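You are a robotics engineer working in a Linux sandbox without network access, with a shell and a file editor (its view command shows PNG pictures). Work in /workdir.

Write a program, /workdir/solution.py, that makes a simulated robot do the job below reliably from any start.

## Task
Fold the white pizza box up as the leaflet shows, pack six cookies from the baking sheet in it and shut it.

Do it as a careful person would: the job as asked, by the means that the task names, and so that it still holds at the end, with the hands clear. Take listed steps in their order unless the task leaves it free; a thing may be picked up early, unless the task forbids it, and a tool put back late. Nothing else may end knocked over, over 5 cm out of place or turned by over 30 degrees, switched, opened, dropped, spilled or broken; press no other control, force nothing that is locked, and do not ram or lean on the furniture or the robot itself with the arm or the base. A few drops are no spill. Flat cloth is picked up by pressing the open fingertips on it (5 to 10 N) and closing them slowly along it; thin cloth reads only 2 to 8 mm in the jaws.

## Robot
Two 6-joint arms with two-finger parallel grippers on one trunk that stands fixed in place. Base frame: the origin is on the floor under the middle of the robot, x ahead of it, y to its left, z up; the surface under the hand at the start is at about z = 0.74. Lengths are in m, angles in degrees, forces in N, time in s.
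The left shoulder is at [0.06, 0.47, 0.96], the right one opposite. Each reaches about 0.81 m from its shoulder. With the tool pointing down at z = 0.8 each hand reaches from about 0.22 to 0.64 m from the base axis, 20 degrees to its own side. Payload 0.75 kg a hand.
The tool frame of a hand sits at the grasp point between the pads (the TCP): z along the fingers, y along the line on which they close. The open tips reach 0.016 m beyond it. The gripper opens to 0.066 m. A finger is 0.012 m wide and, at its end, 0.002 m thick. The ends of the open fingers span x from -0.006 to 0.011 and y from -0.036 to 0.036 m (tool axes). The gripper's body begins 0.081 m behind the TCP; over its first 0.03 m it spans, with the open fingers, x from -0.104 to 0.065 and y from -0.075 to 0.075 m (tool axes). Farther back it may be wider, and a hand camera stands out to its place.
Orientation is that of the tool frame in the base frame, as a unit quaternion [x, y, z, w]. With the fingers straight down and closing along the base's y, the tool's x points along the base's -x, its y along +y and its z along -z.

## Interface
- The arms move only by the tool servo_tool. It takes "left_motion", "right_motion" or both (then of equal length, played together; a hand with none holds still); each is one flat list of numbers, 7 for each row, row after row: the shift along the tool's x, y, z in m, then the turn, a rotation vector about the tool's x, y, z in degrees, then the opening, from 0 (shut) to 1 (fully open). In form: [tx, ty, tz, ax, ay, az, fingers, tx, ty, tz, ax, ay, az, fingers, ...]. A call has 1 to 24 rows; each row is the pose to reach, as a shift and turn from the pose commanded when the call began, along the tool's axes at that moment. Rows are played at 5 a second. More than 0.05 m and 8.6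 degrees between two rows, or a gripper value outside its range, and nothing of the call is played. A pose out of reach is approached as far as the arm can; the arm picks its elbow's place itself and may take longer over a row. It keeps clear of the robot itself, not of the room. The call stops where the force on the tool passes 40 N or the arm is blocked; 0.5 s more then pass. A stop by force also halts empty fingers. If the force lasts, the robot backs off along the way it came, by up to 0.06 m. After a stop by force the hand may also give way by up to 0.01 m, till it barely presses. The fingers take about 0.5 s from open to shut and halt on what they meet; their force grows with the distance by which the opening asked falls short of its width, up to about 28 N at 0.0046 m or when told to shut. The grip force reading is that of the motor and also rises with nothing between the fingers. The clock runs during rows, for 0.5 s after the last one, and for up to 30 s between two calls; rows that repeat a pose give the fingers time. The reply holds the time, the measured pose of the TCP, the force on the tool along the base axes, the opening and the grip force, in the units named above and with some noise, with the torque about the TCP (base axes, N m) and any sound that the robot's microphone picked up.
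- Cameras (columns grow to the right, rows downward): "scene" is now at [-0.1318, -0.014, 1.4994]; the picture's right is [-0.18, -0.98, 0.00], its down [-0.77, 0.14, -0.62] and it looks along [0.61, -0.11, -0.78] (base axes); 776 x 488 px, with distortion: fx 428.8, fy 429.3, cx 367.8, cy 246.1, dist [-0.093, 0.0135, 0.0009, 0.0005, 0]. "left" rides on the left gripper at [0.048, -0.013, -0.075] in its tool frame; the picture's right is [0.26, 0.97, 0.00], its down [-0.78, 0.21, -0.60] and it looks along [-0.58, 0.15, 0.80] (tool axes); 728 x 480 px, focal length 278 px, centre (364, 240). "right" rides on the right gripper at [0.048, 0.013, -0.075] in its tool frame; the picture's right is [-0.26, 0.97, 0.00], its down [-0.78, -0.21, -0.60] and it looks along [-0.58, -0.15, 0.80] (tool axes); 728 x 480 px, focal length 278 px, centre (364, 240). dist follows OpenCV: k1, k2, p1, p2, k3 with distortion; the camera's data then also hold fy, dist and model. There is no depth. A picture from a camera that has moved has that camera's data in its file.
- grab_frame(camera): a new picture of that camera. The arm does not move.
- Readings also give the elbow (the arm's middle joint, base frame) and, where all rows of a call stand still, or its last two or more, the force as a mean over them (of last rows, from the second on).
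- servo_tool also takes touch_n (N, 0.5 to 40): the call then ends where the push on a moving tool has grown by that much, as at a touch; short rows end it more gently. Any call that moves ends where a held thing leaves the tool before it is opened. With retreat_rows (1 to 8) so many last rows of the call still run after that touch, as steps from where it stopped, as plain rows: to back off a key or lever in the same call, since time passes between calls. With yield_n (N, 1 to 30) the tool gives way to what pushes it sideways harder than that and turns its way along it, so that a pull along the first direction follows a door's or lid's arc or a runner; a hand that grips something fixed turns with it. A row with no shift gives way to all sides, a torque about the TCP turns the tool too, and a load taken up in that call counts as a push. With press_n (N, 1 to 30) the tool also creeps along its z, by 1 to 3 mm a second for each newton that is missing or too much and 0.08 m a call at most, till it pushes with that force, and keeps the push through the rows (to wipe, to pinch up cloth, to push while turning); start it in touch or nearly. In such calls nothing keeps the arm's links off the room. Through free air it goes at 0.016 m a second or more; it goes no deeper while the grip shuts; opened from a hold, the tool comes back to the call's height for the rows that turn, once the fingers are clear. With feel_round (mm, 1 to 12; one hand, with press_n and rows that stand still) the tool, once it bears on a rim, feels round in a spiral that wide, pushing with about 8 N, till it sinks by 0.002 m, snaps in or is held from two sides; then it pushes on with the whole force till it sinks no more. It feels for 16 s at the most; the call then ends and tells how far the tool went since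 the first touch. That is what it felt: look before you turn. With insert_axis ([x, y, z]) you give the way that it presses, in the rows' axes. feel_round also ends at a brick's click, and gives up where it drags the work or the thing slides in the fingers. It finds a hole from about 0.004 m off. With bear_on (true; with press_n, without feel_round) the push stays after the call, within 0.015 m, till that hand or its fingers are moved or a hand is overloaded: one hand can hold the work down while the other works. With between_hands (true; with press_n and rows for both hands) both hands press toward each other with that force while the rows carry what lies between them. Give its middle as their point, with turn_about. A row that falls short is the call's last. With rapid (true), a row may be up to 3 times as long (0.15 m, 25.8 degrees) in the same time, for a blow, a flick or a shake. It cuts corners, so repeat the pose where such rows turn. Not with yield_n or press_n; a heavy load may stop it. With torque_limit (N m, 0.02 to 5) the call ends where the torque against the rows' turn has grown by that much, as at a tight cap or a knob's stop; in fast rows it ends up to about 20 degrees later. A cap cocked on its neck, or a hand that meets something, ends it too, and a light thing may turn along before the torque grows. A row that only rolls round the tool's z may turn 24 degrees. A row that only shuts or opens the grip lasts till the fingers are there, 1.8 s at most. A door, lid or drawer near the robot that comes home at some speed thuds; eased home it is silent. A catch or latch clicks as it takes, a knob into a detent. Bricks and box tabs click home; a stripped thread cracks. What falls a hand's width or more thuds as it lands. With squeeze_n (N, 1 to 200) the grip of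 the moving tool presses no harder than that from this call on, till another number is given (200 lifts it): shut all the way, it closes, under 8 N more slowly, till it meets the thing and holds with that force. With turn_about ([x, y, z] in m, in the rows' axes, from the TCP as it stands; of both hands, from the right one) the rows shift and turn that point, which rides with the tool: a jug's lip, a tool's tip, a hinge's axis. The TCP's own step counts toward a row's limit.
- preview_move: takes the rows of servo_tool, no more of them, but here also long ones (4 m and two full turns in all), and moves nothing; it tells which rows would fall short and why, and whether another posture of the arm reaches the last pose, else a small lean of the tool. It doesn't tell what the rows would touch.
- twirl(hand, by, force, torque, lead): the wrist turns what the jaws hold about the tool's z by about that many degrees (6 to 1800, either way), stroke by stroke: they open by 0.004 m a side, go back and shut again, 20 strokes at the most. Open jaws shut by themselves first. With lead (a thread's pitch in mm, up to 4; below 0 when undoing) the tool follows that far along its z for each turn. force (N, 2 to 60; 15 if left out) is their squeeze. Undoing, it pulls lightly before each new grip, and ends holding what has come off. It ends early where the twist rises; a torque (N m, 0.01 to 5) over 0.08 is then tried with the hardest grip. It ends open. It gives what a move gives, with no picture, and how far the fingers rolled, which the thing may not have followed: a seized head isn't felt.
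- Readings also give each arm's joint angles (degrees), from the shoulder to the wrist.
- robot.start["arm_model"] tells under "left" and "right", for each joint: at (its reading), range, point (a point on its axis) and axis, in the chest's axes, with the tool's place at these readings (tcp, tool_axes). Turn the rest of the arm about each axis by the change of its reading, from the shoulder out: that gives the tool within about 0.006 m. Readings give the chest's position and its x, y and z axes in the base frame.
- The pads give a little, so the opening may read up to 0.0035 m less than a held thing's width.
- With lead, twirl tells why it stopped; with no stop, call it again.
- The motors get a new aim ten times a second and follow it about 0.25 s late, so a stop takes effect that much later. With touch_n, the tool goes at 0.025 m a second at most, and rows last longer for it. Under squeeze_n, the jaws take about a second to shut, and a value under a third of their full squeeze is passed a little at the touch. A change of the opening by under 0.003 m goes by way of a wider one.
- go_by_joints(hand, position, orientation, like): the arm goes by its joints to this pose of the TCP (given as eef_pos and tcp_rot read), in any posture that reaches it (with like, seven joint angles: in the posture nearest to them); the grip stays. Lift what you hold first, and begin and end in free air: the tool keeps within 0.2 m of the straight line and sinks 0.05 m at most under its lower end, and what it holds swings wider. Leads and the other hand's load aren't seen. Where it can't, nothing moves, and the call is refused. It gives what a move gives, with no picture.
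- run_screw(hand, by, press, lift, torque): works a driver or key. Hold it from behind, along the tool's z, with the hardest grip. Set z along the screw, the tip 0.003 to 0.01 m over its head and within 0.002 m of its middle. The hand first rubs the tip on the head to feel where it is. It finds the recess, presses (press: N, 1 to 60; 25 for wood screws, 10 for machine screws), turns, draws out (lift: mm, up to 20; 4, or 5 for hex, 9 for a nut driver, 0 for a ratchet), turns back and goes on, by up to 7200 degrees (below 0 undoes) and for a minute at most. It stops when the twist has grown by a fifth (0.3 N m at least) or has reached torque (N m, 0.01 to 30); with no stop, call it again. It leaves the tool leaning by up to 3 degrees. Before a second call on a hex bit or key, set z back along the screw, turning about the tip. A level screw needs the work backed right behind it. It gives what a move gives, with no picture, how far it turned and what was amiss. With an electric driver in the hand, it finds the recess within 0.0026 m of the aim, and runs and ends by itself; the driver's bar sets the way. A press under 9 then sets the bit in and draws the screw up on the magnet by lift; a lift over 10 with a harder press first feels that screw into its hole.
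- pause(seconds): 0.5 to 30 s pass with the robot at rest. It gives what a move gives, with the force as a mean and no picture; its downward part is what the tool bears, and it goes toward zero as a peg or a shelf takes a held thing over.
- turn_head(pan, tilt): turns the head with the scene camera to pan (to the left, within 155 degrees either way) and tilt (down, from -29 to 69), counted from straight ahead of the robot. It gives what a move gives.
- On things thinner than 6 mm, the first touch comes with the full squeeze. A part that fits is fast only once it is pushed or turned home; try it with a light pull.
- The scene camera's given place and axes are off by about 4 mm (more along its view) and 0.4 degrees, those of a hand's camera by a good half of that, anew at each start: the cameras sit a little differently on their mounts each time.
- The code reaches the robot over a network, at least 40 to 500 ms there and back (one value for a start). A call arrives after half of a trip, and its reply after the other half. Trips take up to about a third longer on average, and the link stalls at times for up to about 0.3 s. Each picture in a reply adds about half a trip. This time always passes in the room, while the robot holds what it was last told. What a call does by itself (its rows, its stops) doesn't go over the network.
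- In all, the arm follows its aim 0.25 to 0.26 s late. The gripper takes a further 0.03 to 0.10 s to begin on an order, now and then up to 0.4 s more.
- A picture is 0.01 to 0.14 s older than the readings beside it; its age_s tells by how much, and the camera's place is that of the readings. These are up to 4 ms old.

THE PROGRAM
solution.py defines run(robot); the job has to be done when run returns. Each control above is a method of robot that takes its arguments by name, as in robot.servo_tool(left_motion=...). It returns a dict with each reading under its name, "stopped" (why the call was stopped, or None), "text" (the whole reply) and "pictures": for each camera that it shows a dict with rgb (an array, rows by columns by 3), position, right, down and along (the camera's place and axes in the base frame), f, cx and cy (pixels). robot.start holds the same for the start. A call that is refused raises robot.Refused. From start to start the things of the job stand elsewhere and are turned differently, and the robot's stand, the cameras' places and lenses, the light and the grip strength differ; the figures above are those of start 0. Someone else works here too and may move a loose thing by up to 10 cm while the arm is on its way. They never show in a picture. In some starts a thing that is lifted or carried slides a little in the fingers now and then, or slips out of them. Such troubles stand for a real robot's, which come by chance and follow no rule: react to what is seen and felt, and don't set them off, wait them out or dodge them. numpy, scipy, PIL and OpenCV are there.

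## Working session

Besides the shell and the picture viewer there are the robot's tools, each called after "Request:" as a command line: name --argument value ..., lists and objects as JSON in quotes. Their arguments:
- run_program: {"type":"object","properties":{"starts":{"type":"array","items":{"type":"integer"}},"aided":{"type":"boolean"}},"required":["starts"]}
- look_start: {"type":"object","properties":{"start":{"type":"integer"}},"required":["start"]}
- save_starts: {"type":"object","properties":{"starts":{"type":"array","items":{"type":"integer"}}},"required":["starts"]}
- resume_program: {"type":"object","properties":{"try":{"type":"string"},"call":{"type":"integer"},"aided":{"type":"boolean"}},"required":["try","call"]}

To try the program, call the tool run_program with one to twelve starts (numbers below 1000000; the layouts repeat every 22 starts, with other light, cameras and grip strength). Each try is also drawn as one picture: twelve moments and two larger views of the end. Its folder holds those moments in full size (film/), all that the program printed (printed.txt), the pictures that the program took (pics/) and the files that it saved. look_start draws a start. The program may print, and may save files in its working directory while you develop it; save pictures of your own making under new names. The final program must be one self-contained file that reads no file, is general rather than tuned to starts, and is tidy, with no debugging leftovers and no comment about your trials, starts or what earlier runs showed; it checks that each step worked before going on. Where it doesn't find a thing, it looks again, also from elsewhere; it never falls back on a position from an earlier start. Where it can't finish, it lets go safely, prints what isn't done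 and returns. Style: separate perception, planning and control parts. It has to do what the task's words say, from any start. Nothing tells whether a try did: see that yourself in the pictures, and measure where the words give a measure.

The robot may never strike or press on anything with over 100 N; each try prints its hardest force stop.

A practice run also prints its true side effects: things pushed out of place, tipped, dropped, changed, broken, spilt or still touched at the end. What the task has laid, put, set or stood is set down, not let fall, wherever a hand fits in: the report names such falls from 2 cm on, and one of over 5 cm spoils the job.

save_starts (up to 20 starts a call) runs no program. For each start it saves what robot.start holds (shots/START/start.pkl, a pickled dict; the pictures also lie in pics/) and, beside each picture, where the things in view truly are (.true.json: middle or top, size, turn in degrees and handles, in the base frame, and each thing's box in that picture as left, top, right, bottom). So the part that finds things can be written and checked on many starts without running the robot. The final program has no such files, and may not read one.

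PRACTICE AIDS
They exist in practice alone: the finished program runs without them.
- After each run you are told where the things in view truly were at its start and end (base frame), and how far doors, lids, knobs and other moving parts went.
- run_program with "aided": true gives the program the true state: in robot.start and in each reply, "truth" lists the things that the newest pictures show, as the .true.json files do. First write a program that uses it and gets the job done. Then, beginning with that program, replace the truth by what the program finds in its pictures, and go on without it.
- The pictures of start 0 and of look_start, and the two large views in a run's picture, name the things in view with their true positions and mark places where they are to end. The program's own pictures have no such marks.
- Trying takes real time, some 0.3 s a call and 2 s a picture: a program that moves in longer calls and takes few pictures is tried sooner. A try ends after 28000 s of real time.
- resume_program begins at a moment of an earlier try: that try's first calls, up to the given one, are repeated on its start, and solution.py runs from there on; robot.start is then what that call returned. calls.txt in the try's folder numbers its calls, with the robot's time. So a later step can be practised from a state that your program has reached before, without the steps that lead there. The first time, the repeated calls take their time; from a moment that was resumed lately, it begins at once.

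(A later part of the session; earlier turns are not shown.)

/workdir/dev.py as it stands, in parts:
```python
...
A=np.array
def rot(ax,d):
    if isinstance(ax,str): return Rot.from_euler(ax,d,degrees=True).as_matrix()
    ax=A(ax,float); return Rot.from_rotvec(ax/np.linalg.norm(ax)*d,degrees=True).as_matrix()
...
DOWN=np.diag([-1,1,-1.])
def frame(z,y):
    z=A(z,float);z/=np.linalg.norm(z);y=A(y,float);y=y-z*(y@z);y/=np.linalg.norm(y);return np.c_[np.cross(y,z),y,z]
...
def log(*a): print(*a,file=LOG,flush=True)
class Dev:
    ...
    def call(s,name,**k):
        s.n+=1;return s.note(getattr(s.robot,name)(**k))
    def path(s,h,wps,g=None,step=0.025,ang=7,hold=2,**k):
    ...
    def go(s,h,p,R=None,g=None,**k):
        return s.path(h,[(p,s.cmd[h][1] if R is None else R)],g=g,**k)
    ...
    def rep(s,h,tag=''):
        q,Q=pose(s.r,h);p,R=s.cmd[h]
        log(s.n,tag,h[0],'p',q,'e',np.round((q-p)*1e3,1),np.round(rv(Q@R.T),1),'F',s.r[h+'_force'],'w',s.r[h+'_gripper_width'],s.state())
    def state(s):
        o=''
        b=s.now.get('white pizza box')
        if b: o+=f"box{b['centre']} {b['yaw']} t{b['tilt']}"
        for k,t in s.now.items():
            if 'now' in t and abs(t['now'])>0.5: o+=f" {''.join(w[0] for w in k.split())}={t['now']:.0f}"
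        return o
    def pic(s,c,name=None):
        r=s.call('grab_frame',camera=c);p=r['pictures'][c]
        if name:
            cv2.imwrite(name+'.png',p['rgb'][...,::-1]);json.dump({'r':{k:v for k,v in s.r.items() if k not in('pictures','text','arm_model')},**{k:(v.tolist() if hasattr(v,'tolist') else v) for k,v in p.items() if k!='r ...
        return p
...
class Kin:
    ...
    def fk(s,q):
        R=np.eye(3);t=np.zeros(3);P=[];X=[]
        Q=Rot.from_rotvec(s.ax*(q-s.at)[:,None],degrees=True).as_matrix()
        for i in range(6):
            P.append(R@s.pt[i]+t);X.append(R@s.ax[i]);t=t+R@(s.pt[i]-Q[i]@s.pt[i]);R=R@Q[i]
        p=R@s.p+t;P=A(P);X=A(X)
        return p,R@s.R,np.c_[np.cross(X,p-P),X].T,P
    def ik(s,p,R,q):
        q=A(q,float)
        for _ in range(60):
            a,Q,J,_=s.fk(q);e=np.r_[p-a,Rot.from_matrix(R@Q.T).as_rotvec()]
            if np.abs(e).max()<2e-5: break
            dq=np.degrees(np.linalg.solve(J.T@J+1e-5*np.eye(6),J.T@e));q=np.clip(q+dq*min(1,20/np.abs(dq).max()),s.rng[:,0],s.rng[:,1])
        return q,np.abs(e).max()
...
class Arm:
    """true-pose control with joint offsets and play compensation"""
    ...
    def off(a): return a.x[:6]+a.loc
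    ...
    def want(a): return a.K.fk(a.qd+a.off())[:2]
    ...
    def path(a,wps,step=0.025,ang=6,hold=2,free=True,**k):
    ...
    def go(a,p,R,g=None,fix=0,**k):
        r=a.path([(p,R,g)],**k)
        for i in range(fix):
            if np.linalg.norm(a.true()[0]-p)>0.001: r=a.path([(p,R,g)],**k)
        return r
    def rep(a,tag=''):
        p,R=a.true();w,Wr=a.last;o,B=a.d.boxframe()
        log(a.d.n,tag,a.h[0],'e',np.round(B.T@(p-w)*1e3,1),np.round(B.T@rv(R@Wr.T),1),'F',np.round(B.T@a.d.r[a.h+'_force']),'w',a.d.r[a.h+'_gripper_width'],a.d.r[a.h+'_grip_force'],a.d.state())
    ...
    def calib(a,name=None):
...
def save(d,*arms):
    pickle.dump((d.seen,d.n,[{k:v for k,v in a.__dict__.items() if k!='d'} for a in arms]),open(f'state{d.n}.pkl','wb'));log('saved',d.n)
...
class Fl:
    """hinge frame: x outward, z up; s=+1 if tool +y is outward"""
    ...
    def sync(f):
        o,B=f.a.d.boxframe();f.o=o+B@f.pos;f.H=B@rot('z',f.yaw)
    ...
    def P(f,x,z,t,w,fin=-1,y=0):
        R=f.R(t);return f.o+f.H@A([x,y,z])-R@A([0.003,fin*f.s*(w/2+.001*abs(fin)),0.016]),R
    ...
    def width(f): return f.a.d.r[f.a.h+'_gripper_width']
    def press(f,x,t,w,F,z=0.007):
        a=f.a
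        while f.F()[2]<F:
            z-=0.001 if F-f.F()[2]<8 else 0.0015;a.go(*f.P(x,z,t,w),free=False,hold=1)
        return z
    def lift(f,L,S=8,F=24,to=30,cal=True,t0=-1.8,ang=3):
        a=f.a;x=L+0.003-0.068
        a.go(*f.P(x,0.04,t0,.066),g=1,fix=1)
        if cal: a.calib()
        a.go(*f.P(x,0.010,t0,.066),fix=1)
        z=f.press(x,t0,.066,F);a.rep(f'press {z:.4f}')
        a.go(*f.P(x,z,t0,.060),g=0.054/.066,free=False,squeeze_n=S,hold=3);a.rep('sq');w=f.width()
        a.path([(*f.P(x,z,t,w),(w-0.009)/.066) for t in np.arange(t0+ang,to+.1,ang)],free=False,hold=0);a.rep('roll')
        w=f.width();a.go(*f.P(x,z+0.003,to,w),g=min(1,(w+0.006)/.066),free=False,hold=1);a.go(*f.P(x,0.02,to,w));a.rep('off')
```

```bash
cd /workdir; cat solution.py; cat vis.py; cat mon.py; ls runs
```

```text
import sys; sys.path.insert(0,'/workdir')
from dev import *
def run(robot):
    d=Dev(robot);h='right';a=Arm(d,h)
    f=Fl(a,(0.0965,0),0)
    a.calib();a.go(*f.P(-0.08,0.15,0,0,0,y=-0.1));a.calib()
    f.lift(0.048);save(d,a)
    f.sync();ph=np.radians(d.seen['right side']['now'])
    x=-0.012;a.go(*f.P(x,0.03,0,.066),g=1);a.go(*f.P(x,0.01,0,.066),fix=1);z=f.press(x,0,.066,16)
    w=np.hypot(0.048*np.cos(ph)-x,0)
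    a.go(*f.P(x,z,0,w),g=0.04/.066,squeeze_n=4,free=False,hold=3);a.rep('sq');d.pic(h,'a0')
    for t in (8,16,24,32):
        w=f.width();a.go(*f.P(x,z,t,w-0.002),g=0.02/.066,free=False,hold=1,ang=3);a.rep(f't{t}')
    d.pic(h,'a1')
    w=f.width();a.go(*f.P(x,z+0.003,t,w),g=min(1,(w+0.01)/.066),free=False,hold=1);a.go(*f.P(x,0.02,t,w));a.rep('off')
    a.go(*f.P(0,0.08,0,0,0),g=1);d.pic('scene','a2');a.rep();save(d,a)
import numpy as np, cv2, json
from scipy.spatial.transform import Rotation as Rot
from scipy.ndimage import map_coordinates
A=np.array
HALF=A([(0,-203.6),(36,-203.6),(38,-206.6),(68,-206.6),(70,-203.6),(90.8,-203.6),(93.3,-156.6),(99,-156.6),(99,-158.8),(132.6,-158.8),(142.6,-140),(142.6,-98),(144.6,-98),(144.6,100),(142.6,100),(142.6,137),(132.6,155.6),(100,155.6),(93.5,157.5),(103,161.6),(113.5,171),(123.5,184.5),(132,202),(132,323),(92.7,337),(92.5,342.5),(88,345.5),(75.8,383.4),(0,383.4)])*1e-3
def outline(half=None):
    H=HALF if half is None else half
    return np.r_[H[1:-1],H[-2:0:-1]*[-1,1]]
SLOTS=[A([(34.5,-96.7),(34.5,-92.5),(71,-92.5),(71,-96.7)])*1e-3,A([(-71,-96.7),(-71,-92.5),(-34.5,-92.5),(-34.5,-96.7)])*1e-3]
def samples(step=0.006):
    P=[];T=[];I=[];k=0
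    for poly in [outline()]+SLOTS:
        for a,b in zip(poly,np.roll(poly,-1,0)):
            L=np.linalg.norm(b-a);k+=1
            if L<0.008: continue
            n=max(1,int(L/step))
            for t in (np.arange(n)+.5)/n: P.append([*(a+(b-a)*t),0.003]);T.append([*((b-a)/L),0]);I.append(k-1)
    return A(P),A(T),A(I)
class Cam:
    def __init__(s,c):
        s.c=c;s.R=Rot.from_matrix(A([c['right'],c['down'],c['along']]).T).as_matrix();s.p=A(c['position'],float);s.rgb=c['rgb']
    @staticmethod
    def load(f):
        c=json.load(open(f+'.json'));c['rgb']=cv2.imread(f+'.png')[...,::-1].copy();return Cam(c)
    def px(s,q):
        c=s.c;z=np.maximum(q[...,2],1e-3);x,y=q[...,0]/z,q[...,1]/z
        if 'dist' in c:
            k1,k2,p1,p2,k3=c['dist'];r2=np.minimum(x*x+y*y,3);k=1+k1*r2+k2*r2*r2+k3*r2**3
            x,y=x*k+2*p1*x*y+p2*(r2+2*x*x),y*k+p1*(r2+2*y*y)+2*p2*x*y
        return np.stack([c['f']*x+c['cx']-.5,c.get('fy',c['f'])*y+c['cy']-.5],-1)
def fit_flat(cam,o,B,ranges=(40,30,20,12,8,5,3,3),dbg=None):
    """returns camera (p,R) in box frame"""
    P,T,I=samples();N=np.c_[T[:,1],-T[:,0],T[:,2]]
    R=B.T@cam.R;p=B.T@(cam.p-o)
    blue=cv2.GaussianBlur(cam.rgb[...,2].astype(np.float32),(0,0),0.7);lum=cam.rgb.max(2).astype(np.float32)
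    dark=cv2.morphologyEx((lum<55).astype(np.uint8),cv2.MORPH_OPEN,np.ones((7,7)));dark=cv2.dilate(dark,np.ones((7,7))).astype(np.float32)
    H,W=blue.shape;p0=p.copy()
    for rg in ranges:
        f=lambda X,p=p,R=R:cam.px((X-p)@R)
        u=f(P);t=f(P+T*1e-3)-u;t/=np.linalg.norm(t,axis=1)[:,None]+1e-9;n=np.c_[t[:,1],-t[:,0]];n*=np.sign(((f(P+N*1e-3)-u)*n).sum(1))[:,None]
        s=np.arange(-rg-1,rg+1.01,0.5);L=u[:,None]+s[None,:,None]*n[:,None]
        pr=map_coordinates(blue,[L[...,1],L[...,0]],order=1,mode='nearest');dk=map_coordinates(dark,[L[...,1],L[...,0]],order=0,cval=1)
        g=(pr[:,:-4]-pr[:,4:])*(dk[:,2:-2]<.5);sc=g*np.exp(-.5*(s[2:-2]/rg)**2);k=np.clip(sc.argmax(1),1,g.shape[1]-2);i=np.arange(len(k))
        a,b,c=g[i,k-1],g[i,k],g[i,k+1];d=s[2:-2][k]+0.5*np.clip(.5*(a-c)/np.minimum(a-2*b+c,-1e-6),-.5,.5)
        ok=(b>15)&(dk[:,len(s)//2]<.5)&(((P-p)@R)[:,2]>0.03)&(a>0)&(c>0)
        tgt=u+d[:,None]*n
        for it in range(4):
            def res(x): return ((cam.px((P[ok]-p-x[:3])@(Rot.from_rotvec(x[3:]).as_matrix()@R))-tgt[ok])*n[ok]).sum(1)
            r=res(np.zeros(6));J=A([(res(e*1e-5)-r)/1e-5 for e in np.eye(6)]).T
            sg=max(0.5,rg/6);w=1/(1+(r/sg)**2)/sg**2;Pw=np.diag([1/.004**2]*3+[0]*3)
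            x=-np.linalg.solve(J.T@(J*w[:,None])+Pw+1e-6*np.eye(6),J.T@(w*r)+Pw@np.r_[p-p0,0,0,0])
            p=p+x[:3];R=Rot.from_rotvec(x[3:]).as_matrix()@R
    if dbg is not None: dbg.update(I=I[ok],r=r,P=P[ok],scale=np.linalg.norm(((cam.px((P+N*1e-3-p)@R)-cam.px((P-p)@R))*n).sum(1)[:,None],axis=1)[ok])
    return p,R,int((np.abs(r)<1).sum()),float(np.median(np.abs(r)))
def ortho(cam,p,R,s=2000,yr=(-0.22,0.40),xr=(-0.155,0.155)):
    Y,X=np.meshgrid(np.arange(yr[0],yr[1],1/s),np.arange(xr[0],xr[1],1/s))
    uv=cam.px((np.stack([X,Y,0*X+.003],-1)-p)@R).astype(np.float32)
    im=cv2.remap(cam.rgb[...,::-1].copy(),uv[...,0],uv[...,1],cv2.INTER_CUBIC)
    for poly in [outline()]+SLOTS: cv2.polylines(im,[np.round((poly[:,::-1]-[yr[0],xr[0]])*s*8).astype(np.int32)],True,(0,0,255),1,cv2.LINE_AA,3)
    return im
import sys,cv2,numpy as np,glob
run=sorted(glob.glob('/workdir/runs/*'+(sys.argv[1] if sys.argv[1]!='-' else '')+'*'))[-1]
cols=int(sys.argv[2]);sc=float(sys.argv[3]);ims=[]
for n in sys.argv[4:]:
    for f in sorted(glob.glob(f'{run}/{n}.png')):
        im=cv2.resize(cv2.imread(f),(int(728*sc),int(480*sc)),interpolation=cv2.INTER_AREA)
        cv2.putText(im,f.split('/')[-1][:-4],(4,16),0,0.55,(0,255,255),2);ims.append(im)
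ims+=[ims[0]*0]*(-len(ims)%cols)
cv2.imwrite('/workdir/v/a.png',np.vstack([np.hstack(ims[i:i+cols]) for i in range(0,len(ims),cols)]))
003_start0
004_start0
005_start0
006_start0
007_start0
008_start6
009_start6
010_start0
011_start0
012_start0
013_start0
014_start0
015_start0
```

View /workdir/start0/pics/000_scene.png

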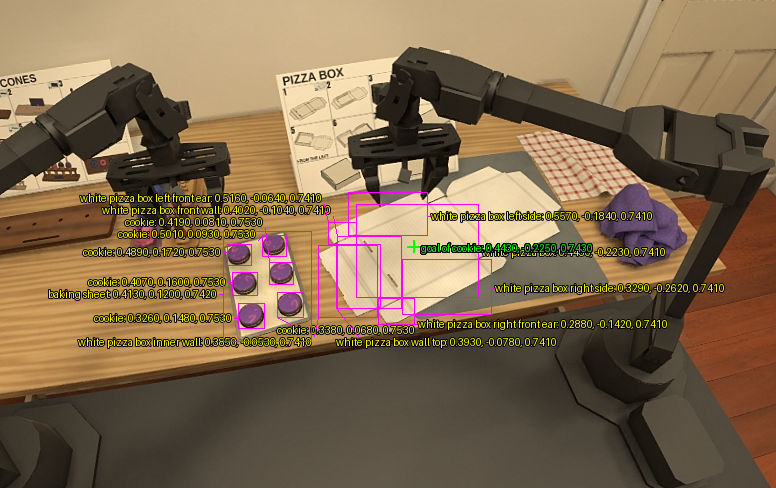

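```bash
cd /workdir; cat runs/014_start0/log.txt | cut -c1-200; echo; cat runs/015_start0/log.txt | cut -c1-200; ls runs/015_start0 runs/015_start0/film; cat shots/0/pics/000_scene.true.json | head -c 5000
```

```text
calib 234 0.13 [ 0.   0.  -1.   0.  -0.2 -1.8 -0.   0.  -0.   0.   0.  -0. ] [-0.  0. -0.  0.  0. -0.]
calib 106 0.18 [-0.1 -0.1 -0.6  0.3 -0.3 -2.1 -0.5  0.6 -0.1 -0.2  0.1  0. ] [-0.1  0.   0.1  0.2 -0.1 -0.3]
calib 97 0.12 [-0.1 -0.4  0.1  0.3 -0.9 -2.1 -1.3  1.  -0.6 -0.2  0.  -0. ] [ 0.2 -0.   0.4  0.1 -0.4  0. ]
15 touch -0.001 r e [ 0.2 -0.4  4.6] [ 0.1  0.3 -0.4] F [ 4.  1. 20.] w 0.0648 0.0 box[0.443, -0.223, 0.741] -161.0 t0
16 w r e [ 0.7 -0.5  4.8] [ 0.1  0.4 -0.4] F [ 8.  4. 17.] w 0.0598 4.9 box[0.443, -0.223, 0.741] -161.0 t0
17 t-20 r e [-2.7 -1.4  4.3] [ 0.1  0.9 -0.1] F [ 2. -0. 12.] w 0.0514 0.1 box[0.443, -0.223, 0.741] -161.0 t0
18 t-45 r e [-1.2 -1.2  4.2] [-0.1  0.9 -0. ] F [-0.  0. 10.] w 0.0489 0.1 box[0.441, -0.224, 0.741] -161.0 t0
20 off r e [ 2.4 -0.2 -2.3] [ 0.2 -0.4 -0. ] F [-6. -3. -4.] w 0.0499 0.1 box[0.44, -0.224, 0.741] -161.0 t0
21 open r e [ 2.4  0.3 -2.4] [ 0.4 -0.3 -0.2] F [-7. -0. -3.] w 0.066 0.1 box[0.441, -0.224, 0.741] -161.0 t0
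22 up r e [ 3.2  1.2 -3.2] [ 0.5 -0.5  0. ] F [-1. -0. -3.] w 0.066 0.2 box[0.441, -0.224, 0.741] -161.0 t0
23  r e [ 3.2  1.2 -3.2] [ 0.5 -0.5  0. ] F [-1. -0. -3.] w 0.066 0.2 box[0.441, -0.224, 0.741] -161.0 t0
calib 98 0.1 [-0.1 -0.5  0.2  0.4 -1.  -2.1 -1.6  1.1 -0.4 -0.2 -0.  -0. ] [ 0.1  0.   0.2  0.1 -0.3  0.1]
33 touch 0.001 r e [-1.6 -0.9  3.5] [-0.2  0.  -0. ] F [ 9.  3. 16.] w 0.0647 0.0 box[0.441, -0.224, 0.741] -161.0 t0
34 w r e [-1.1 -1.5  3.3] [-0.2  0.  -0.1] F [ 5.  2. 13.] w 0.0608 2.7 box[0.442, -0.224, 0.741] -161.0 t0
35 t-20 r e [-4.7 -2.3  2.8] [-0.2  0.4  0.3] F [ 2. -2.  6.] w 0.0506 0.6 box[0.441, -0.224, 0.741] -161.0 t0
36 t-45 r e [-3.  -2.1  2.6] [-0.1  0.6 -0. ] F [ 2. -1.  6.] w 0.0494 0.1 box[0.439, -0.225, 0.741] -161.0 t0
38 off r e [-1.1 -0.2 -2.4] [ 0.1 -0.5 -0.3] F [-5. -1. -3.] w 0.0502 0.0 box[0.439, -0.225, 0.741] -161.0 t0
39 open r e [-1.8  0.5 -1.7] [ 0.3 -0.4 -0.3] F [-6. -2. -3.] w 0.0662 0.0 box[0.439, -0.225, 0.741] -161.0 t0
40 up r e [-2.6  0.3 -3.6] [ 0.2 -0.3 -0.1] F [ 0. -0. -3.] w 0.0662 0.0 box[0.439, -0.225, 0.741] -161.0 t0
41  r e [-2.6  0.3 -3.6] [ 0.2 -0.3 -0.1] F [ 0. -0. -3.] w 0.0662 0.0 box[0.439, -0.225, 0.741] -161.0 t0
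calib 98 0.13 [-0.  -0.6  0.3  0.4 -1.1 -2.  -1.9  1.2 -0.2 -0.2 -0.  -0. ] [ 0.2  0.   0.2  0.2 -0.3  0.2]
53 touch -0.002 r e [-0.9  0.4  6.1] [-0.1  0.3  0.2] F [ 8.  2. 24.] w 0.0648 0.0 box[0.44, -0.225, 0.741] -161.0 t0
54 w r e [-0.2  0.   5.9] [-0.2  0.6  0.1] F [13.  4. 23.] w 0.0608 7.5 box[0.44, -0.225, 0.741] -161.0 t0
55 t-20 r e [-1.7 -1.3  7. ] [-0.   0.4  0.3] F [ 7.  2. 19.] w 0.059 6.9 box[0.44, -0.225, 0.741] -161.0 t0 rs=28
56 t-45 r e [-1.4 -1.6  5.2] [-0.5  0.5  0.4] F [ 1. -1. 15.] w 0.0492 0.1 box[0.44, -0.225, 0.741] -161.0 t0 rs=20
58 off r e [ 1.3 -0.3 -3.2] [-0.1 -0.5  0.4] F [-6. -1. -5.] w 0.0504 0.2 box[0.44, -0.225, 0.741] -161.0 t0 rs=20
59 open r e [ 1.9  0.5 -2.8] [ 0.2 -0.5  0.2] F [-6. -2. -3.] w 0.0658 0.0 box[0.441, -0.225, 0.741] -161.0 t0 rs=20
60 up r e [ 1.8  1.2 -2.5] [ 0.3 -0.2  0.3] F [-1. -1. -3.] w 0.0658 0.0 box[0.441, -0.225, 0.741] -161.0 t0 rs=20
61  r e [ 1.8  1.2 -2.5] [ 0.3 -0.2  0.3] F [-1. -1. -3.] w 0.0658 0.0 box[0.441, -0.225, 0.741] -161.0 t0 rs=20

calib 234 0.13 [ 0.   0.  -1.   0.  -0.2 -1.8 -0.   0.  -0.   0.   0.  -0. ] [-0.  0. -0.  0.  0. -0.]
calib 103 0.24 [-0.2 -0.1 -0.5  0.5 -0.5 -2.2 -0.3  0.7 -0.1 -0.2  0.  -0. ] [-0.1  0.   0.2  0.2 -0.2 -0.3]
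calib 96 0.09 [-0.1 -0.4  0.2  0.4 -1.  -2.2 -1.1  1.1 -0.7 -0.2 -0.  -0. ] [ 0.2 -0.   0.3  0.  -0.3  0. ]
16 press -0.0035 r e [1.1 1.  7.1] [-0.2  0.4 -0.6] F [ 8.  3. 27.] w 0.0646 0.1 box[0.443, -0.223, 0.741] -161.0 t0
17 sq r e [1.4 0.9 7.2] [-0.1  0.3 -0.6] F [13.  4. 25.] w 0.0597 6.1 box[0.443, -0.223, 0.741] -161.0 t0
18 roll r e [-2.4 -0.5  5.9] [-0.2  0.7 -0.3] F [ 1. -0. 14.] w 0.0497 0.1 box[0.443, -0.223, 0.741] -161.0 t0
20 off r e [ 4.7  0.5 -3.7] [ 0.1 -1.  -0.1] F [-0.  0. -4.] w 0.0559 0.1 box[0.443, -0.223, 0.741] -161.0 t0
saved 20
31 sq r e [-3.9 -0.5  5.8] [-0.2  0.8 -0.6] F [ 9.  2. 19.] w 0.057 3.2 box[0.445, -0.222, 0.741] -161.0 t0
33 t8 r e [-7.5 -0.5  4.5] [-0.4  1.2 -0.2] F [ 0.  1. 10.] w 0.038 0.4 box[0.443, -0.222, 0.741] -161.0 t0 rs=1
34 t16 r e [-4.1 -0.9  4.2] [-0.1  1.  -0.1] F [ 0.  0. 10.] w 0.0199 0.0 box[0.44, -0.223, 0.741] -161.0 t0 rs=1
35 t24 r e [ 2.4 -1.5  6.4] [ 0.3 -0.2 -0. ] F [11.  1. 21.] w 0.0174 0.1 box[0.44, -0.223, 0.741] -161.0 t0 rs=1
36 t32 r e [ 3.  -1.6  7.3] [ 0.2 -0.9 -0. ] F [12.  2. 22.] w 0.0167 0.0 box[0.44, -0.223, 0.741] -161.0 t0 rs=1
39 off r e [-0.7  1.  -1.2] [-0.  -0.1 -0.5] F [-5. -1. -3.] w 0.0269 0.0 box[0.446, -0.221, 0.741] -161.0 t0 rs=1
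41  r e [-1.8 -0.4  0.2] [-0.1  0.4 -0. ] F [-5. -2. -2.] w 0.0659 0.1 box[0.446, -0.221, 0.741] -161.0 t0 rs=1
saved 41
runs/015_start0:
a0.json
a0.png
a1.json
a1.png
a2.json
a2.png
calls.txt
film
film.png
log.txt
pics
printed.txt
solution.py
state20.pkl
state41.pkl

runs/015_start0/film:
00_0s.png
01_5s.png
02_11s.png
03_16s.png
04_22s.png
05_27s.png
06_33s.png
07_38s.png
08_45s.png
09_50s.png
10_52s.png
11_52s.png
{"time_s": 0.0, "things": [{"name": "white pizza box", "centre": [0.443, -0.223, 0.741], "size": [0.193, 0.203, 0.003], "yaw": -161.0, "tilt": 0, "foot_top_z": [0.74, 0.743], "box": [356, 204, 478, 297]}, {"name": "cookie", "centre": [0.407, 0.16, 0.753], "size": [0.05, 0.05, 0.018], "yaw": -161.0, "tilt": 0, "foot_top_z": [0.744, 0.761], "box": [232, 272, 257, 295]}, {"name": "white pizza box inside", "top": [0.443, -0.225, 0.743], "size": [0.166, 0.166], "yaw": -161.0}, {"name": "cookie", "centre": [0.338, 0.068, 0.753], "size": [0.05, 0.05, 0.018], "yaw": 149.0, "tilt": 0, "foot_top_z": [0.744, 0.761], "box": [277, 292, 303, 317]}, {"name": "cookie", "centre": [0.489, 0.172, 0.753], "size": [0.05, 0.05, 0.018], "yaw": -61.0, "tilt": 0, "foot_top_z": [0.744, 0.761], "box": [227, 244, 251, 265]}, {"name": "cookie", "centre": [0.501, 0.093, 0.753], "size": [0.05, 0.05, 0.018], "yaw": -11.0, "tilt": 0, "foot_top_z": [0.744, 0.761], "box": [262, 235, 286, 256]}, {"name": "cookie", "centre": [0.419, 0.081, 0.753], "size": [0.05, 0.05, 0.018], "yaw": -111.0, "tilt": 0, "foot_top_z": [0.744, 0.761], "box": [269, 262, 293, 284]}, {"name": "cookie", "centre": [0.326, 0.148, 0.753], "size": [0.05, 0.05, 0.018], "yaw": 99.0, "tilt": 0, "foot_top_z": [0.744, 0.761], "box": [238, 303, 264, 328]}, {"name": "white pizza box right front ear", "centre": [0.288, -0.142, 0.741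], "handles": [[0.284, -0.119, 0.741]], "moves": "turns", "axis": [0.95, 0.32, 0.0], "pivot": [0.296, -0.169, 0.741], "now": -0.0, "shut_open": [90.0, 0.0], "box": [378, 298, 414, 324]}, {"name": "white pizza box front wall", "centre": [0.402, -0.104, 0.741], "moves": "turns", "axis": [0.95, 0.32, 0.0], "pivot": [0.41, -0.127, 0.741], "now": -0.0, "shut_open": [90.0, 0.0], "box": [337, 236, 401, 308]}, {"name": "white pizza box wall top", "centre": [0.393, -0.078, 0.741], "moves": "turns", "axis": [0.95, 0.32, 0.0], "pivot": [0.395, -0.082, 0.741], "now": -0.0, "shut_open": [90.0, 0.0], "box": [336, 244, 380, 308]}, {"name": "white pizza box inner wall", "centre": [0.385, -0.053, 0.741], "handles": [[0.38, -0.038, 0.741]], "moves": "turns", "axis": [0.95, 0.32, 0.0], "pivot": [0.392, -0.075, 0.741], "now": 0.0, "shut_open": [90.0, 0.0], "box": [318, 245, 377, 317]}, {"name": "white pizza box right side", "centre": [0.329, -0.262, 0.741], "moves": "turns", "axis": [-0.32, 0.95, 0.0], "pivot": [0.352, -0.254, 0.741], "now": 0.0, "shut_open": [90.0, 0.0], "box": [402, 259, 491, 314]}, {"name": "baking sheet", "centre": [0.413, 0.12, 0.742], "size": [0.15, 0.25, 0.004], "yaw": -81.0, "tilt": 0, "foot_top_z": [0.74, 0.744], "box": [223, 231, 311, 341]}, {"name": "white pizza box left front ear", "centre": [0.516, -0.064, 0.741], "handles": [[0.499, -0.045, 0.741]], "moves": "turns", "axis": [0.95, 0.32, 0.0], "pivot": [0.526, -0.091, 0.741], "now": -0.0, "shut_open": [90.0, 0.0], "box": [328, 222, 356, 244]}, {"name": "white pizza box left side", "centre": [0.557, -0.184, 0.741], "moves": "turns", "axis": [0.32, -0.95, 0.0], "pivot": [0.534, -0.192, 0.741], "now": 0.0, "shut_open": [90.0, 0.0], "box": [348, 192, 427, 235]}]}
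```

```bash
cd /workdir; cat runs/014_start0/solution.py; sed -i "s/if 'now' in t and abs(t\['now'\])>0.5: o+=f\" {''.join(w\[0\] for w in k.split())}={t\['now'\]:.0f}\"/if 'now' in t and abs(t['now'])>0.05: o+=f\" {''.join(w[0] for w in k.split())}={t['now']:.1f}\"/" dev.py; grep -n "'now' in t" dev.py
cat > solution.py <<'E'
import sys; sys.path.insert(0,'/workdir')
from dev import *
def run(robot):
    d=Dev(robot);h='right';a=Arm(d,h)
    f=Fl(a,(0.0965,0),0)
    a.calib();a.go(*f.P(-0.08,0.15,0,0,0,y=-0.1));a.calib()
    L=0.048;x=L+0.003-0.068
    a.go(*f.P(x,0.04,-2,.066),g=1,fix=1);a.calib();save(d,a)
    for i,(t0,F,S,push) in enumerate([(-1.8,20,7,0),(-3,20,7,0),(-3,20,7,0.003),(-3,20,12,0.003),(-1.0,20,7,0.003)]):
        f.sync();log('---',t0,F,S,push)
        a.go(*f.P(x,0.010,t0,.066),g=1,fix=1)
        z=f.press(x,t0,.066,F);a.rep(f'press {z:.4f}');d.pic(h,f'a{i}0')
        a.go(*f.P(x-push,z,t0,.060),g=0.050/.066,free=False,squeeze_n=S,hold=3);a.rep('sq');w=f.width();d.pic(h,f'a{i}1')
        for t in (0,2,4):
            a.go(*f.P(x-push,z,t,.060),free=False,hold=0);a.rep(f't{t}')
        d.pic(h,f'a{i}2')
        for k in range(2): d.call('pause',seconds=1);a.rep('wait')
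        a.go(*f.P(x,0.02,t,.060),g=1)
E
```

```text
import sys; sys.path.insert(0,'/workdir')
from dev import *
def run(robot):
    d=Dev(robot);h='right';a=Arm(d,h)
    o,B=d.boxframe()
    W=lambda *p:o+B@A(p)
    def T(tilt): return B@rot('y',tilt)@frame([0,0,-1],[1,0,0])
    def tip(p,R,y=0): return p-R@A([0.003,y,0.016])
    a.calib()
    a.go(W(0.05,-0.1,0.15),T(0));a.calib()
    for k,(sq,F,ang) in enumerate([(5,18,5),(4,14,3),(7,22,3)]):
        o,B=d.boxframe()
        R=T(1.8);PB=lambda z:W(0.0815,0,z)
        a.go(tip(PB(0.04),R,-0.033),R,g=1,fix=1);a.calib()
        a.go(tip(PB(0.010),R,-0.033),R,fix=1)
        z=0.006
        while d.r[h+'_force'][2]<F:
            z-=0.001;a.go(tip(PB(z),R,-0.033),R,free=False,hold=1)
        a.rep(f'touch {z}')
        a.go(tip(PB(z),R,-0.03),R,g=0.054/0.066,free=False,squeeze_n=sq,hold=3);a.rep('w')
        w=d.r[h+'_gripper_width']
        for t in (-20,-45):
            t0=2 if t==-20 else -20
            a.path([(tip(PB(z),T(u),-w/2),T(u),0.05/.066) for u in np.linspace(t0,t,int(25/ang)+1)[1:]],free=False,hold=1);a.rep(f't{t}')
        R=T(t);d.pic(h,f'a{k}')
        a.go(tip(PB(z+0.012),R,-w/2),R,free=False);a.rep('off')
        a.go(tip(PB(z+0.014),R,-0.033),R,g=1,free=False);a.rep('open')
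        a.go(tip(PB(0.08),R,-0.033),R);a.rep('up');d.pic('scene',f'b{k}');a.rep()
        if d.now['right side']['now']>5: break
55:            if 'now' in t and abs(t['now'])>0.05: o+=f" {''.join(w[0] for w in k.split())}={t['now']:.1f}"
```

Request:
run_program --starts '[0]' --aided true

```text
start 0: the program ran to its end; ended at 97 s after 95 calls; force stops 0; side effects: none; picture: runs/016_start0/film.png
truly, at the start (base frame, m): white pizza box middle [0.443, -0.223, 0.741], turned -161.0 degrees; cookie middle [0.407, 0.16, 0.753], turned -161.0 degrees; white pizza box inside top [0.443, -0.225, 0.743], turned -161.0 degrees; cookie middle [0.338, 0.068, 0.753], turned 149.0 degrees; cookie middle [0.489, 0.172, 0.753], turned -61.0 degrees; cookie middle [0.501, 0.093, 0.753], turned -11.0 degrees; cookie middle [0.419, 0.081, 0.753], turned -111.0 degrees; cookie middle [0.326, 0.148, 0.753], turned 99.0 degrees; white pizza box right front ear middle [0.288, -0.142, 0.741], turned to -0.0 degrees (shut 90.0, open 0.0); white pizza box front wall middle [0.402, -0.104, 0.741], turned to -0.0 degrees (shut 90.0, open 0.0); white pizza box wall top middle [0.393, -0.078, 0.741], turned to -0.0 degrees (shut 90.0, open 0.0); white pizza box inner wall middle [0.385, -0.053, 0.741], turned to 0.0 degrees (shut 90.0, open 0.0); white pizza box right side middle [0.329, -0.262, 0.741], turned to 0.0 degrees (shut 90.0, open 0.0); baking sheet middle [0.413, 0.12, 0.742], turned -81.0 degrees; white pizza box left front ear middle [0.516, -0.064, 0.741], turned to -0.0 degrees (shut 90.0, open 0.0); white pizza box left side middle [0.557, -0.184, 0.741], turned to 0.0 degrees (shut 90.0, open 0.0)
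truly, at the end (base frame, m): white pizza box middle [0.477, -0.21, 0.741], turned -163.0 degrees; cookie middle [0.407, 0.16, 0.753], turned -161.0 degrees; white pizza box inside top [0.477, -0.212, 0.743], turned -163.0 degrees; cookie middle [0.338, 0.068, 0.753], turned 149.0 degrees; cookie middle [0.489, 0.172, 0.753], turned -61.0 degrees; cookie middle [0.501, 0.093, 0.753], turned -11.0 degrees; cookie middle [0.419, 0.081, 0.753], turned -111.0 degrees; cookie middle [0.326, 0.148, 0.753], turned 99.0 degrees; white pizza box right side middle [0.361, -0.244, 0.742], turned to 0.4 degrees (shut 90.0, open 0.0); white pizza box right back ear middle [0.397, -0.364, 0.742], turned to 0.1 degrees (shut 90.0, open 0.0); white pizza box right front ear middle [0.325, -0.122, 0.742], turned to 0.0 degrees (shut 90.0, open 0.0); white pizza box front wall middle [0.441, -0.089, 0.742], turned to 0.0 degrees (shut 90.0, open 0.0); white pizza box back wall middle [0.513, -0.33, 0.742], turned to 0.1 degrees (shut 90.0, open 0.0); white pizza box wall top middle [0.433, -0.063, 0.742], turned to -0.0 degrees (shut 90.0, open 0.0); white pizza box inner wall middle [0.426, -0.037, 0.742], turned to -0.0 degrees (shut 90.0, open 0.0); white pizza box left side middle [0.593, -0.176, 0.742], turned to 0.1 degrees (shut 90.0, open 0.0)
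truly, parts that move: white pizza box right front ear turns from 90 (shut) to 0 (open) degrees: -0 at the start, -0 to -0 on the way, 0 at the end; white pizza box front wall turns from 90 (shut) to 0 (open) degrees: -0 at the start, -0 to 0.2 on the way, 0 at the end; white pizza box wall top turns from 90 (shut) to 0 (open) degrees: -0 at the start, -0 to -0 on the way, -0 at the end; white pizza box inner wall turns from 90 (shut) to 0 (open) degrees: 0 at the start, 0 to 0 on the way, -0 at the end; white pizza box right side turns from 90 (shut) to 0 (open) degrees: 0 at the start, 0 to 8.2 on the way, 0.4 at the end; white pizza box left front ear turns from 90 (shut) to 0 (open) degrees: -0 at the start, -0 to -0 on the way, -0 at the end; white pizza box left side turns from 90 (shut) to 0 (open) degrees: 0 at the start, 0 to 0.1 on the way, 0.1 at the end; white pizza box back wall turns from 90 (shut) to 0 (open) degrees: -0 at the start, -0 to 0.1 on the way, 0.1 at the end
```

```bash
cd /workdir; cat $(ls -d runs/*|tail -1)/log.txt | cut -c1-200; python3 mon.py - 3 0.7 'a0*' 'a2*'
```

```text
calib 234 0.13 [ 0.   0.  -1.   0.  -0.2 -1.8 -0.   0.  -0.   0.   0.  -0. ] [-0.  0. -0.  0.  0. -0.]
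calib 102 0.2 [-0.2 -0.1 -0.6  0.5 -0.4 -2.2 -0.2  0.6 -0.1 -0.2  0.  -0. ] [-0.1  0.   0.1  0.2 -0.2 -0.3]
calib 97 0.1 [-0.1 -0.4  0.2  0.4 -1.  -2.2 -1.1  1.  -0.8 -0.2  0.  -0. ] [ 0.2 -0.   0.3  0.  -0.3  0. ]
saved 6
--- -1.8 20 7 0
15 press -0.0020 r e [-0.2  0.5  5.7] [-0.2  0.4 -0.5] F [ 6.  3. 22.] w 0.0649 0.1 box[0.443, -0.223, 0.741] -161.0 t0
17 sq r e [1.  0.2 5.6] [-0.2  0.4 -0.5] F [11.  3. 20.] w 0.061 5.5 box[0.443, -0.223, 0.741] -161.0 t0 rs=0.2 bw=0.1
19 t0 r e [ 0.7 -0.1  5.6] [-0.2  0.3 -0.5] F [10.  2. 19.] w 0.0608 4.8 box[0.443, -0.223, 0.741] -161.0 t0 rs=2.7 bw=0.1
20 t2 r e [ 0.8 -0.1  5.6] [ 0.2  0.5 -0.4] F [10.  3. 21.] w 0.0606 5.3 box[0.443, -0.223, 0.741] -161.0 t0 rs=5.0 bw=0.1
21 t4 r e [ 0.7 -0.2  5.7] [-0.2  0.5 -0.4] F [10.  3. 19.] w 0.0605 4.3 box[0.444, -0.223, 0.741] -161.0 t0 rs=7.7 bw=0.1
23 wait r e [ 0.5 -0.2  5.7] [-0.2  0.3 -0.4] F [10.  2. 20.] w 0.0605 4.8 box[0.444, -0.222, 0.741] -161.0 t0 rs=7.7 bw=0.1
24 wait r e [ 0.2 -0.3  5.7] [-0.2  0.3 -0.4] F [10.  2. 20.] w 0.0605 5.1 box[0.444, -0.222, 0.741] -161.0 t0 rs=7.7 bw=0.1
--- -3 20 7 0
33 press -0.0010 r e [-0.8  0.3  6.2] [0.1 0.5 0.1] F [ 4.  2. 22.] w 0.066 0.9 box[0.445, -0.222, 0.741] -161.0 t0 rs=0.3
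35 sq r e [ 4.9 -0.2  5.1] [ 0.4 -0.6  0.4] F [13.  2. 24.] w 0.0601 5.9 box[0.444, -0.222, 0.741] -161.0 t0 rs=0.3
37 t0 r e [ 1.4 -1.2  4.6] [-0.   0.2  0.1] F [10.  4. 18.] w 0.0574 7.9 box[0.447, -0.221, 0.741] -161.0 t0 rs=2.5 rbe=0.1 bw=0.1
38 t2 r e [ 1.2 -1.2  4.6] [-0.   0.4  0.1] F [ 8.  1. 16.] w 0.0574 6.9 box[0.447, -0.221, 0.741] -161.0 t0 rs=4.7 rbe=0.1 bw=0.1
39 t4 r e [ 1.  -1.4  4.8] [-0.1  0.4  0.2] F [ 9.  1. 15.] w 0.0574 7.2 box[0.447, -0.221, 0.741] -161.0 t0 rs=7.1 rbe=0.1 bw=0.1
41 wait r e [ 0.8 -1.5  4.9] [0.  0.3 0.2] F [ 8.  2. 15.] w 0.0573 7.5 box[0.447, -0.221, 0.741] -161.0 t0 rs=7.3 rbe=0.1 bw=0.1
42 wait r e [ 0.6 -1.5  4.9] [0.  0.3 0.2] F [ 8.  2. 14.] w 0.0573 7.3 box[0.447, -0.221, 0.741] -161.0 t0 rs=7.3 rbe=0.1 bw=0.1
--- -3 20 7 0.003
50 press 0.0005 r e [ 1.4 -0.3  4.1] [ 0.2 -0.3  0.2] F [ 7.  2. 23.] w 0.066 0.6 box[0.45, -0.22, 0.741] -161.0 t0 rs=0.3 rbe=0.1
52 sq r e [ 5.6 -0.5  3.7] [ 0.1 -0.8  0.3] F [14.  3. 26.] w 0.062 4.1 box[0.45, -0.22, 0.741] -162.0 t0 rs=0.3 rbe=0.1
54 t0 r e [ 0.6 -1.5  3.3] [-0.1 -0.1  0.1] F [10.  2. 16.] w 0.0585 5.1 box[0.455, -0.218, 0.741] -162.0 t0 rs=3.3 rbe=0.1 fw=0.1 bw=0.1 ls=0.1
55 t2 r e [ 0.5 -1.7  3.2] [-0.2  0.   0.1] F [ 8.  2. 14.] w 0.0585 4.4 box[0.455, -0.218, 0.741] -162.0 t0 rs=5.7 rbe=0.1 fw=0.1 bw=0.1 ls=0.1
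56 t4 r e [ 0.2 -1.9  3.6] [-0.2  0.   0.1] F [10.  3. 15.] w 0.0581 4.7 box[0.455, -0.218, 0.741] -162.0 t0 rs=8.2 rbe=0.1 fw=0.1 bw=0.1 ls=0.1
58 wait r e [-0.2 -2.   3.6] [-0.4  0.1  0.1] F [ 8.  2. 15.] w 0.0581 4.3 box[0.455, -0.218, 0.741] -162.0 t0 rs=8.2 rbe=0.1 fw=0.1 bw=0.1 ls=0.1
59 wait r e [-0.4 -2.   3.6] [-0.4  0.1  0.1] F [ 7.  2. 13.] w 0.0581 3.9 box[0.455, -0.218, 0.741] -162.0 t0 rs=8.2 rbe=0.1 fw=0.1 bw=0.1 ls=0.1
--- -3 20 12 0.003
66 press 0.0020 r e [ 1.3 -0.6  2.8] [ 0.2 -0.2  0.4] F [10.  4. 22.] w 0.0658 0.1 box[0.458, -0.217, 0.741] -162.0 t0 rs=0.2 rbe=0.1 fw=0.1 ls=0.1
68 sq r e [ 4.1 -1.7  2.2] [ 0.3 -0.5  0.7] F [13.  3. 21.] w 0.0574 9.8 box[0.46, -0.216, 0.741] -162.0 t0 rs=0.1 rbe=0.1 fw=0.1 ls=0.1
70 t0 r e [ 0.3 -2.6  1.9] [-0.1  0.3  0.5] F [7. 1. 9.] w 0.0531 8.6 box[0.465, -0.214, 0.741] -163.0 t0 rs=2.8 rbe=0.1 fw=0.2 ls=0.1
71 t2 r e [ 0.2 -2.8  1.7] [-0.2  0.3  0.6] F [6. 1. 6.] w 0.0531 8.0 box[0.465, -0.214, 0.741] -163.0 t0 rs=5.1 rbe=0.1 fw=0.2 ls=0.1
72 t4 r e [ 0.6 -2.9  1.7] [0.1 0.2 0.5] F [5. 1. 7.] w 0.0526 6.9 box[0.466, -0.214, 0.741] -163.0 t0 rs=7.3 rbe=0.1 fw=0.2 ls=0.1
74 wait r e [ 0.5 -2.9  1.7] [0.1 0.1 0.5] F [6. 1. 7.] w 0.0525 6.7 box[0.466, -0.214, 0.741] -163.0 t0 rs=7.4 rbe=0.1 fw=0.2 ls=0.1
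75 wait r e [ 0.3 -2.9  1.7] [0.1 0.1 0.5] F [6. 0. 6.] w 0.0525 6.8 box[0.466, -0.214, 0.741] -163.0 t0 rs=7.5 rbe=0.1 fw=0.2 ls=0.1
--- -1.0 20 7 0.003
85 press -0.0030 r e [-1.3 -0.2  6.8] [-0.2  0.6 -0.9] F [11.  4. 22.] w 0.0643 0.0 box[0.472, -0.213, 0.741] -163.0 t0 rs=0.2 rbe=0.1 bw=0.1 ls=0.1
87 sq r e [-1.1 -1.3  6.5] [-0.2  0.7 -0.9] F [12.  3. 21.] w 0.0604 7.7 box[0.475, -0.211, 0.741] -163.0 t0 rs=0.3 rbe=0.1 bw=0.1 ls=0.1
89 t0 r e [-1.2 -1.6  6.6] [-0.1  0.6 -0.9] F [12.  3. 22.] w 0.0604 8.0 box[0.475, -0.211, 0.741] -163.0 t0 rs=1.7 rbe=0.1 bw=0.1 ls=0.1
90 t2 r e [-1.5 -1.7  6.5] [-0.4  0.7 -0.9] F [13.  4. 20.] w 0.0601 7.4 box[0.475, -0.21, 0.741] -163.0 t0 rs=4.1 rbe=0.1 bw=0.1 ls=0.1
91 t4 r e [-1.5 -2.1  6.7] [ 0.1  0.7 -0.8] F [10.  3. 21.] w 0.0599 7.8 box[0.475, -0.21, 0.741] -163.0 t0 rs=6.6 rbe=0.1 bw=0.1 ls=0.1
93 wait r e [-1.7 -2.2  6.9] [-0.1  0.5 -0.9] F [10.  3. 19.] w 0.0599 7.8 box[0.475, -0.21, 0.741] -163.0 t0 rs=6.9 rbe=0.1 bw=0.1 ls=0.1
94 wait r e [-2.  -2.2  6.9] [-0.1  0.5 -0.9] F [ 9.  3. 19.] w 0.0599 7.5 box[0.476, -0.21, 0.741] -163.0 t0 rs=6.9 rbe=0.1 bw=0.1 ls=0.1
```

```bash
cd /workdir
cat > dev2.py <<'E'
from dev import *
# name: parent, hinge point (mm), outward angle, length
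PAN={'rs':('b',(96.5,0),0,48.1),'ls':('b',(-96.5,0),180,48.1),
'rfe':('rs',(120.8,-98),-90,60.8),'lfe':('ls',(-120.8,-98),-90,60.8),'rbe':('rs',(120.8,98),90,57.6),'lbe':('ls',(-120.8,98),90,57.6),
'fw':('b',(0,-101.5),-90,48.2),'wt':('fw',(0,-149.7),-90,6.9),'iw':('wt',(0,-156.6),-90,47),
'bw':('b',(0,101.5),90,48.5),'l':('bw',(0,150),90,192.5),'rlw':('l',(92,260),0,40),'llw':('l',(-92,260),180,40),'lf':('l',(0,342.5),90,40.9)}
short=lambda k:''.join(w[0] for w in k.split())
class Box:
    def __init__(b,d): b.d=d;b.ang={k:0. for k in PAN};b.sync()
    def sync(b):
        d=b.d
        for k,t in d.seen.items():
            if 'now' in t and short(k) in PAN: b.ang[short(k)]=t['now']
        t=d.seen['white pizza box'];P=[];Q=[]
        for k,u in d.now.items():
            if short(k) in('rs','ls','fw','bw') and 'pivot' in u: P.append(A(PAN[short(k)][1])*1e-3);Q.append(u['pivot'][:2])
        P.append([0,0]);Q.append(t['centre'][:2]);P=A(P);Q=A(Q)
        f=lambda x:np.r_[((P@rot('z',x[2])[:2,:2].T+x[:2]-Q)*1e3).ravel(),x[2]-t['yaw']]
        x=least_squares(f,[*t['centre'][:2],t['yaw']]).x;b.o=A([x[0],x[1],0.7415]);b.B=rot('z',x[2]);return b
    def panel(b,k,ang=None):
        if k=='b': return b.o,b.B
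        o,H=b.hinge(k,ang);par,p,a,L=PAN[k];R=H@rot('y',-{**b.ang,**(ang or {})}[k])@rot('z',-a)
        return o-R@A([*p,0])*1e-3,R
    def hinge(b,k,ang=None):
        par,p,a,L=PAN[k];o,R=b.panel(par,ang);return o+R@A([*p,0])*1e-3,R@rot('z',a)
    def W(b,x,y,z): return b.o+b.B@A([x,y,z])*1e-3
TIP=A([0.003,0,0.016])
def tool(p,R,w=0,side=0): return p-R@(TIP+[0,side*(w/2+.001),0]),R
def look(d,cam='scene',name=None):
    d.pic(cam,name);log(d.n,'look',d.state())
def choose(a,fn):
    """pick sign with the best IK"""
    best=None
    for s in(1,-1):
        q,e=a.K.ik(*fn(s),a.qd+a.off());c=e*1e4+abs(q[5])+abs(q[3])
        if best is None or c<best[0]: best=(c,s)
    return best[1]
def travel(a,p,R,g=None,z=0.86):
    p0,R0=a.want();q,e=a.K.ik(p,R,a.qd+a.off())
    up=A([p0[0],p0[1],max(p0[2],z)]);top=A([p[0],p[1],max(p[2],z)])
    q0,_=a.K.ik(up,R0,a.qd+a.off());q1=seed(a,top,R)
    wps=[(up,R0)]+[(*a.K.fk(q0+(q1-q0)*t)[:2],g) for t in np.linspace(0,1,int(np.abs(q1-q0).max()/30)+2)[1:]]+[(p,R,g)]
    a.path(wps,step=0.03,ang=7.5)
def seed(a,p,R):
    best=None
    for r in(-120,0,120):
        q0=a.K.at.copy();q0[0]=np.degrees(np.arctan2(p[1]-a.K.pt[0][1],p[0]-a.K.pt[0][0]))*a.K.ax[0][2];q0[5]=r
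        q,e=a.K.ik(p,R,q0);c=e*1e5+abs(q[3])+abs(q[5])*.3
        if best is None or c<best[0]: best=(c,q)
    return best[1]
class Fold:
    def __init__(f,a,b,k,d=None,y=0,s=None,L=None):
        f.a=a;f.b=b;f.k=k;f.L=(L or PAN[k][3])*1e-3;f.d=d or 0.065-f.L;f.y=y;f.sync();f.s=s
        if s is None:
            def fn(s): f.s=s;return f.P(0.03,0,.066)
            f.s=choose(a,fn)
    def sync(f): f.o,f.H=f.b.sync().hinge(f.k)
    def P(f,z,t,w):
        R=f.H@rot('y',-t)@frame([0,0,-1],[f.s,0,0]);return tool(f.o+f.H@A([-f.d,f.y,z+0.0015]),R,w,-f.s)
    def width(f): return f.a.d.r[f.a.h+'_gripper_width']
    def press(f,t,w,F,z=0.004):
        a=f.a;Fz=lambda:a.d.r[a.h+'_force'][2]
        while Fz()<F and z>-0.012:
            z-=0.001 if F-Fz()<8 else 0.002;a.go(*f.P(z,t,w),free=False,hold=0)
        f.z=z;a.rep(f'press {z:.4f}')
    def geom(f,ph,s):
        c,n=np.cos(np.radians(ph)),np.sin(np.radians(ph));E=A([f.d+f.L*c+.0015*n,-.0015+f.L*n-.0015*c]);r=np.linalg.norm(E)
        return np.degrees(np.arctan2(E[1],E[0])-np.arcsin(s/r)),np.sqrt(r*r-s*s)-max(0,s-.012)*.12-.002
    def peel(f,to=55,S=9,F=20,t0=-2,log_each=False):
        a=f.a
        travel(a,*f.P(0.02,t0,.066),g=1);a.go(*f.P(0.007,t0,.066),fix=1)
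        f.press(t0,.066,F);z=f.z
        a.go(*f.P(z,t0,.061),g=0.040/.066,free=False,squeeze_n=S,hold=3);a.rep('sq');dw=f.width()-f.geom(0,0)[1]
        wps=[f.P(z,f.geom(ph,0)[0],f.geom(ph,0)[1]+dw) for ph in np.linspace(0,to,int(to/5)+1)[1:]]
        if log_each:
            for w in wps: a.path([w],free=False,hold=0);a.rep('roll')
        else: a.path(wps,free=False,hold=0);a.rep('roll')
        f.ph=to
    def sweep(f,to,s=0.032,back=8):
        a=f.a;z=f.z;ph=f.ph-back-4
        wps=[]
        for u in np.linspace(0,s,7):
            t,w=f.geom(ph,u);w=min(.066,w+.002);wps.append((*f.P(z,t,w),w/.066))
        a.path(wps,free=False,hold=0,squeeze_n=200);a.rep('back')
        for p0,p1 in zip([ph]+to[:-1],to):
            wps=[]
            for u in np.linspace(p0,p1,int(abs(p1-p0)/7)+2)[1:]:
                t,w=f.geom(u,s);wps.append((*f.P(z,t,w),w/.066))
            a.path(wps,free=False,hold=1);a.rep(f'sweep{p1} w{w:.4f}')
        f.t,f.w=t,w
    def leave(f):
        a=f.a;w=f.w+0.014
        a.path([(*f.P(f.z,f.t*.8,f.w+.005),(f.w+.005)/.066),(*f.P(0.003,f.t*.3,w),w/.066),f.P(0.01,0,w),f.P(0.065,0,w)]);a.rep('left')
E
cat > solution.py <<'E'
import sys; sys.path.insert(0,'/workdir')
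from dev2 import *
def run(robot):
    d=Dev(robot);h='right';a=Arm(d,h);b=Box(d)
    a.calib()
    for x,y,yaw,t in [(20,-100,0,0),(-60,0,90,20),(60,60,-60,0),(0,150,0,-20)]:
        travel(a,b.W(x,y,130),rot('z',yaw)@rot('x',t)@DOWN);a.calib()
    save(d,a)
    f=Fold(a,b,'rs');f.peel(log_each=True);f.sweep([70,85,98]);d.pic(h,'a0');d.call('pause',seconds=2);a.rep();f.leave();d.pic(h,'a1');d.call('pause',seconds=5);a.rep()
    save(d,a)
E
```

```text
(no output)
```

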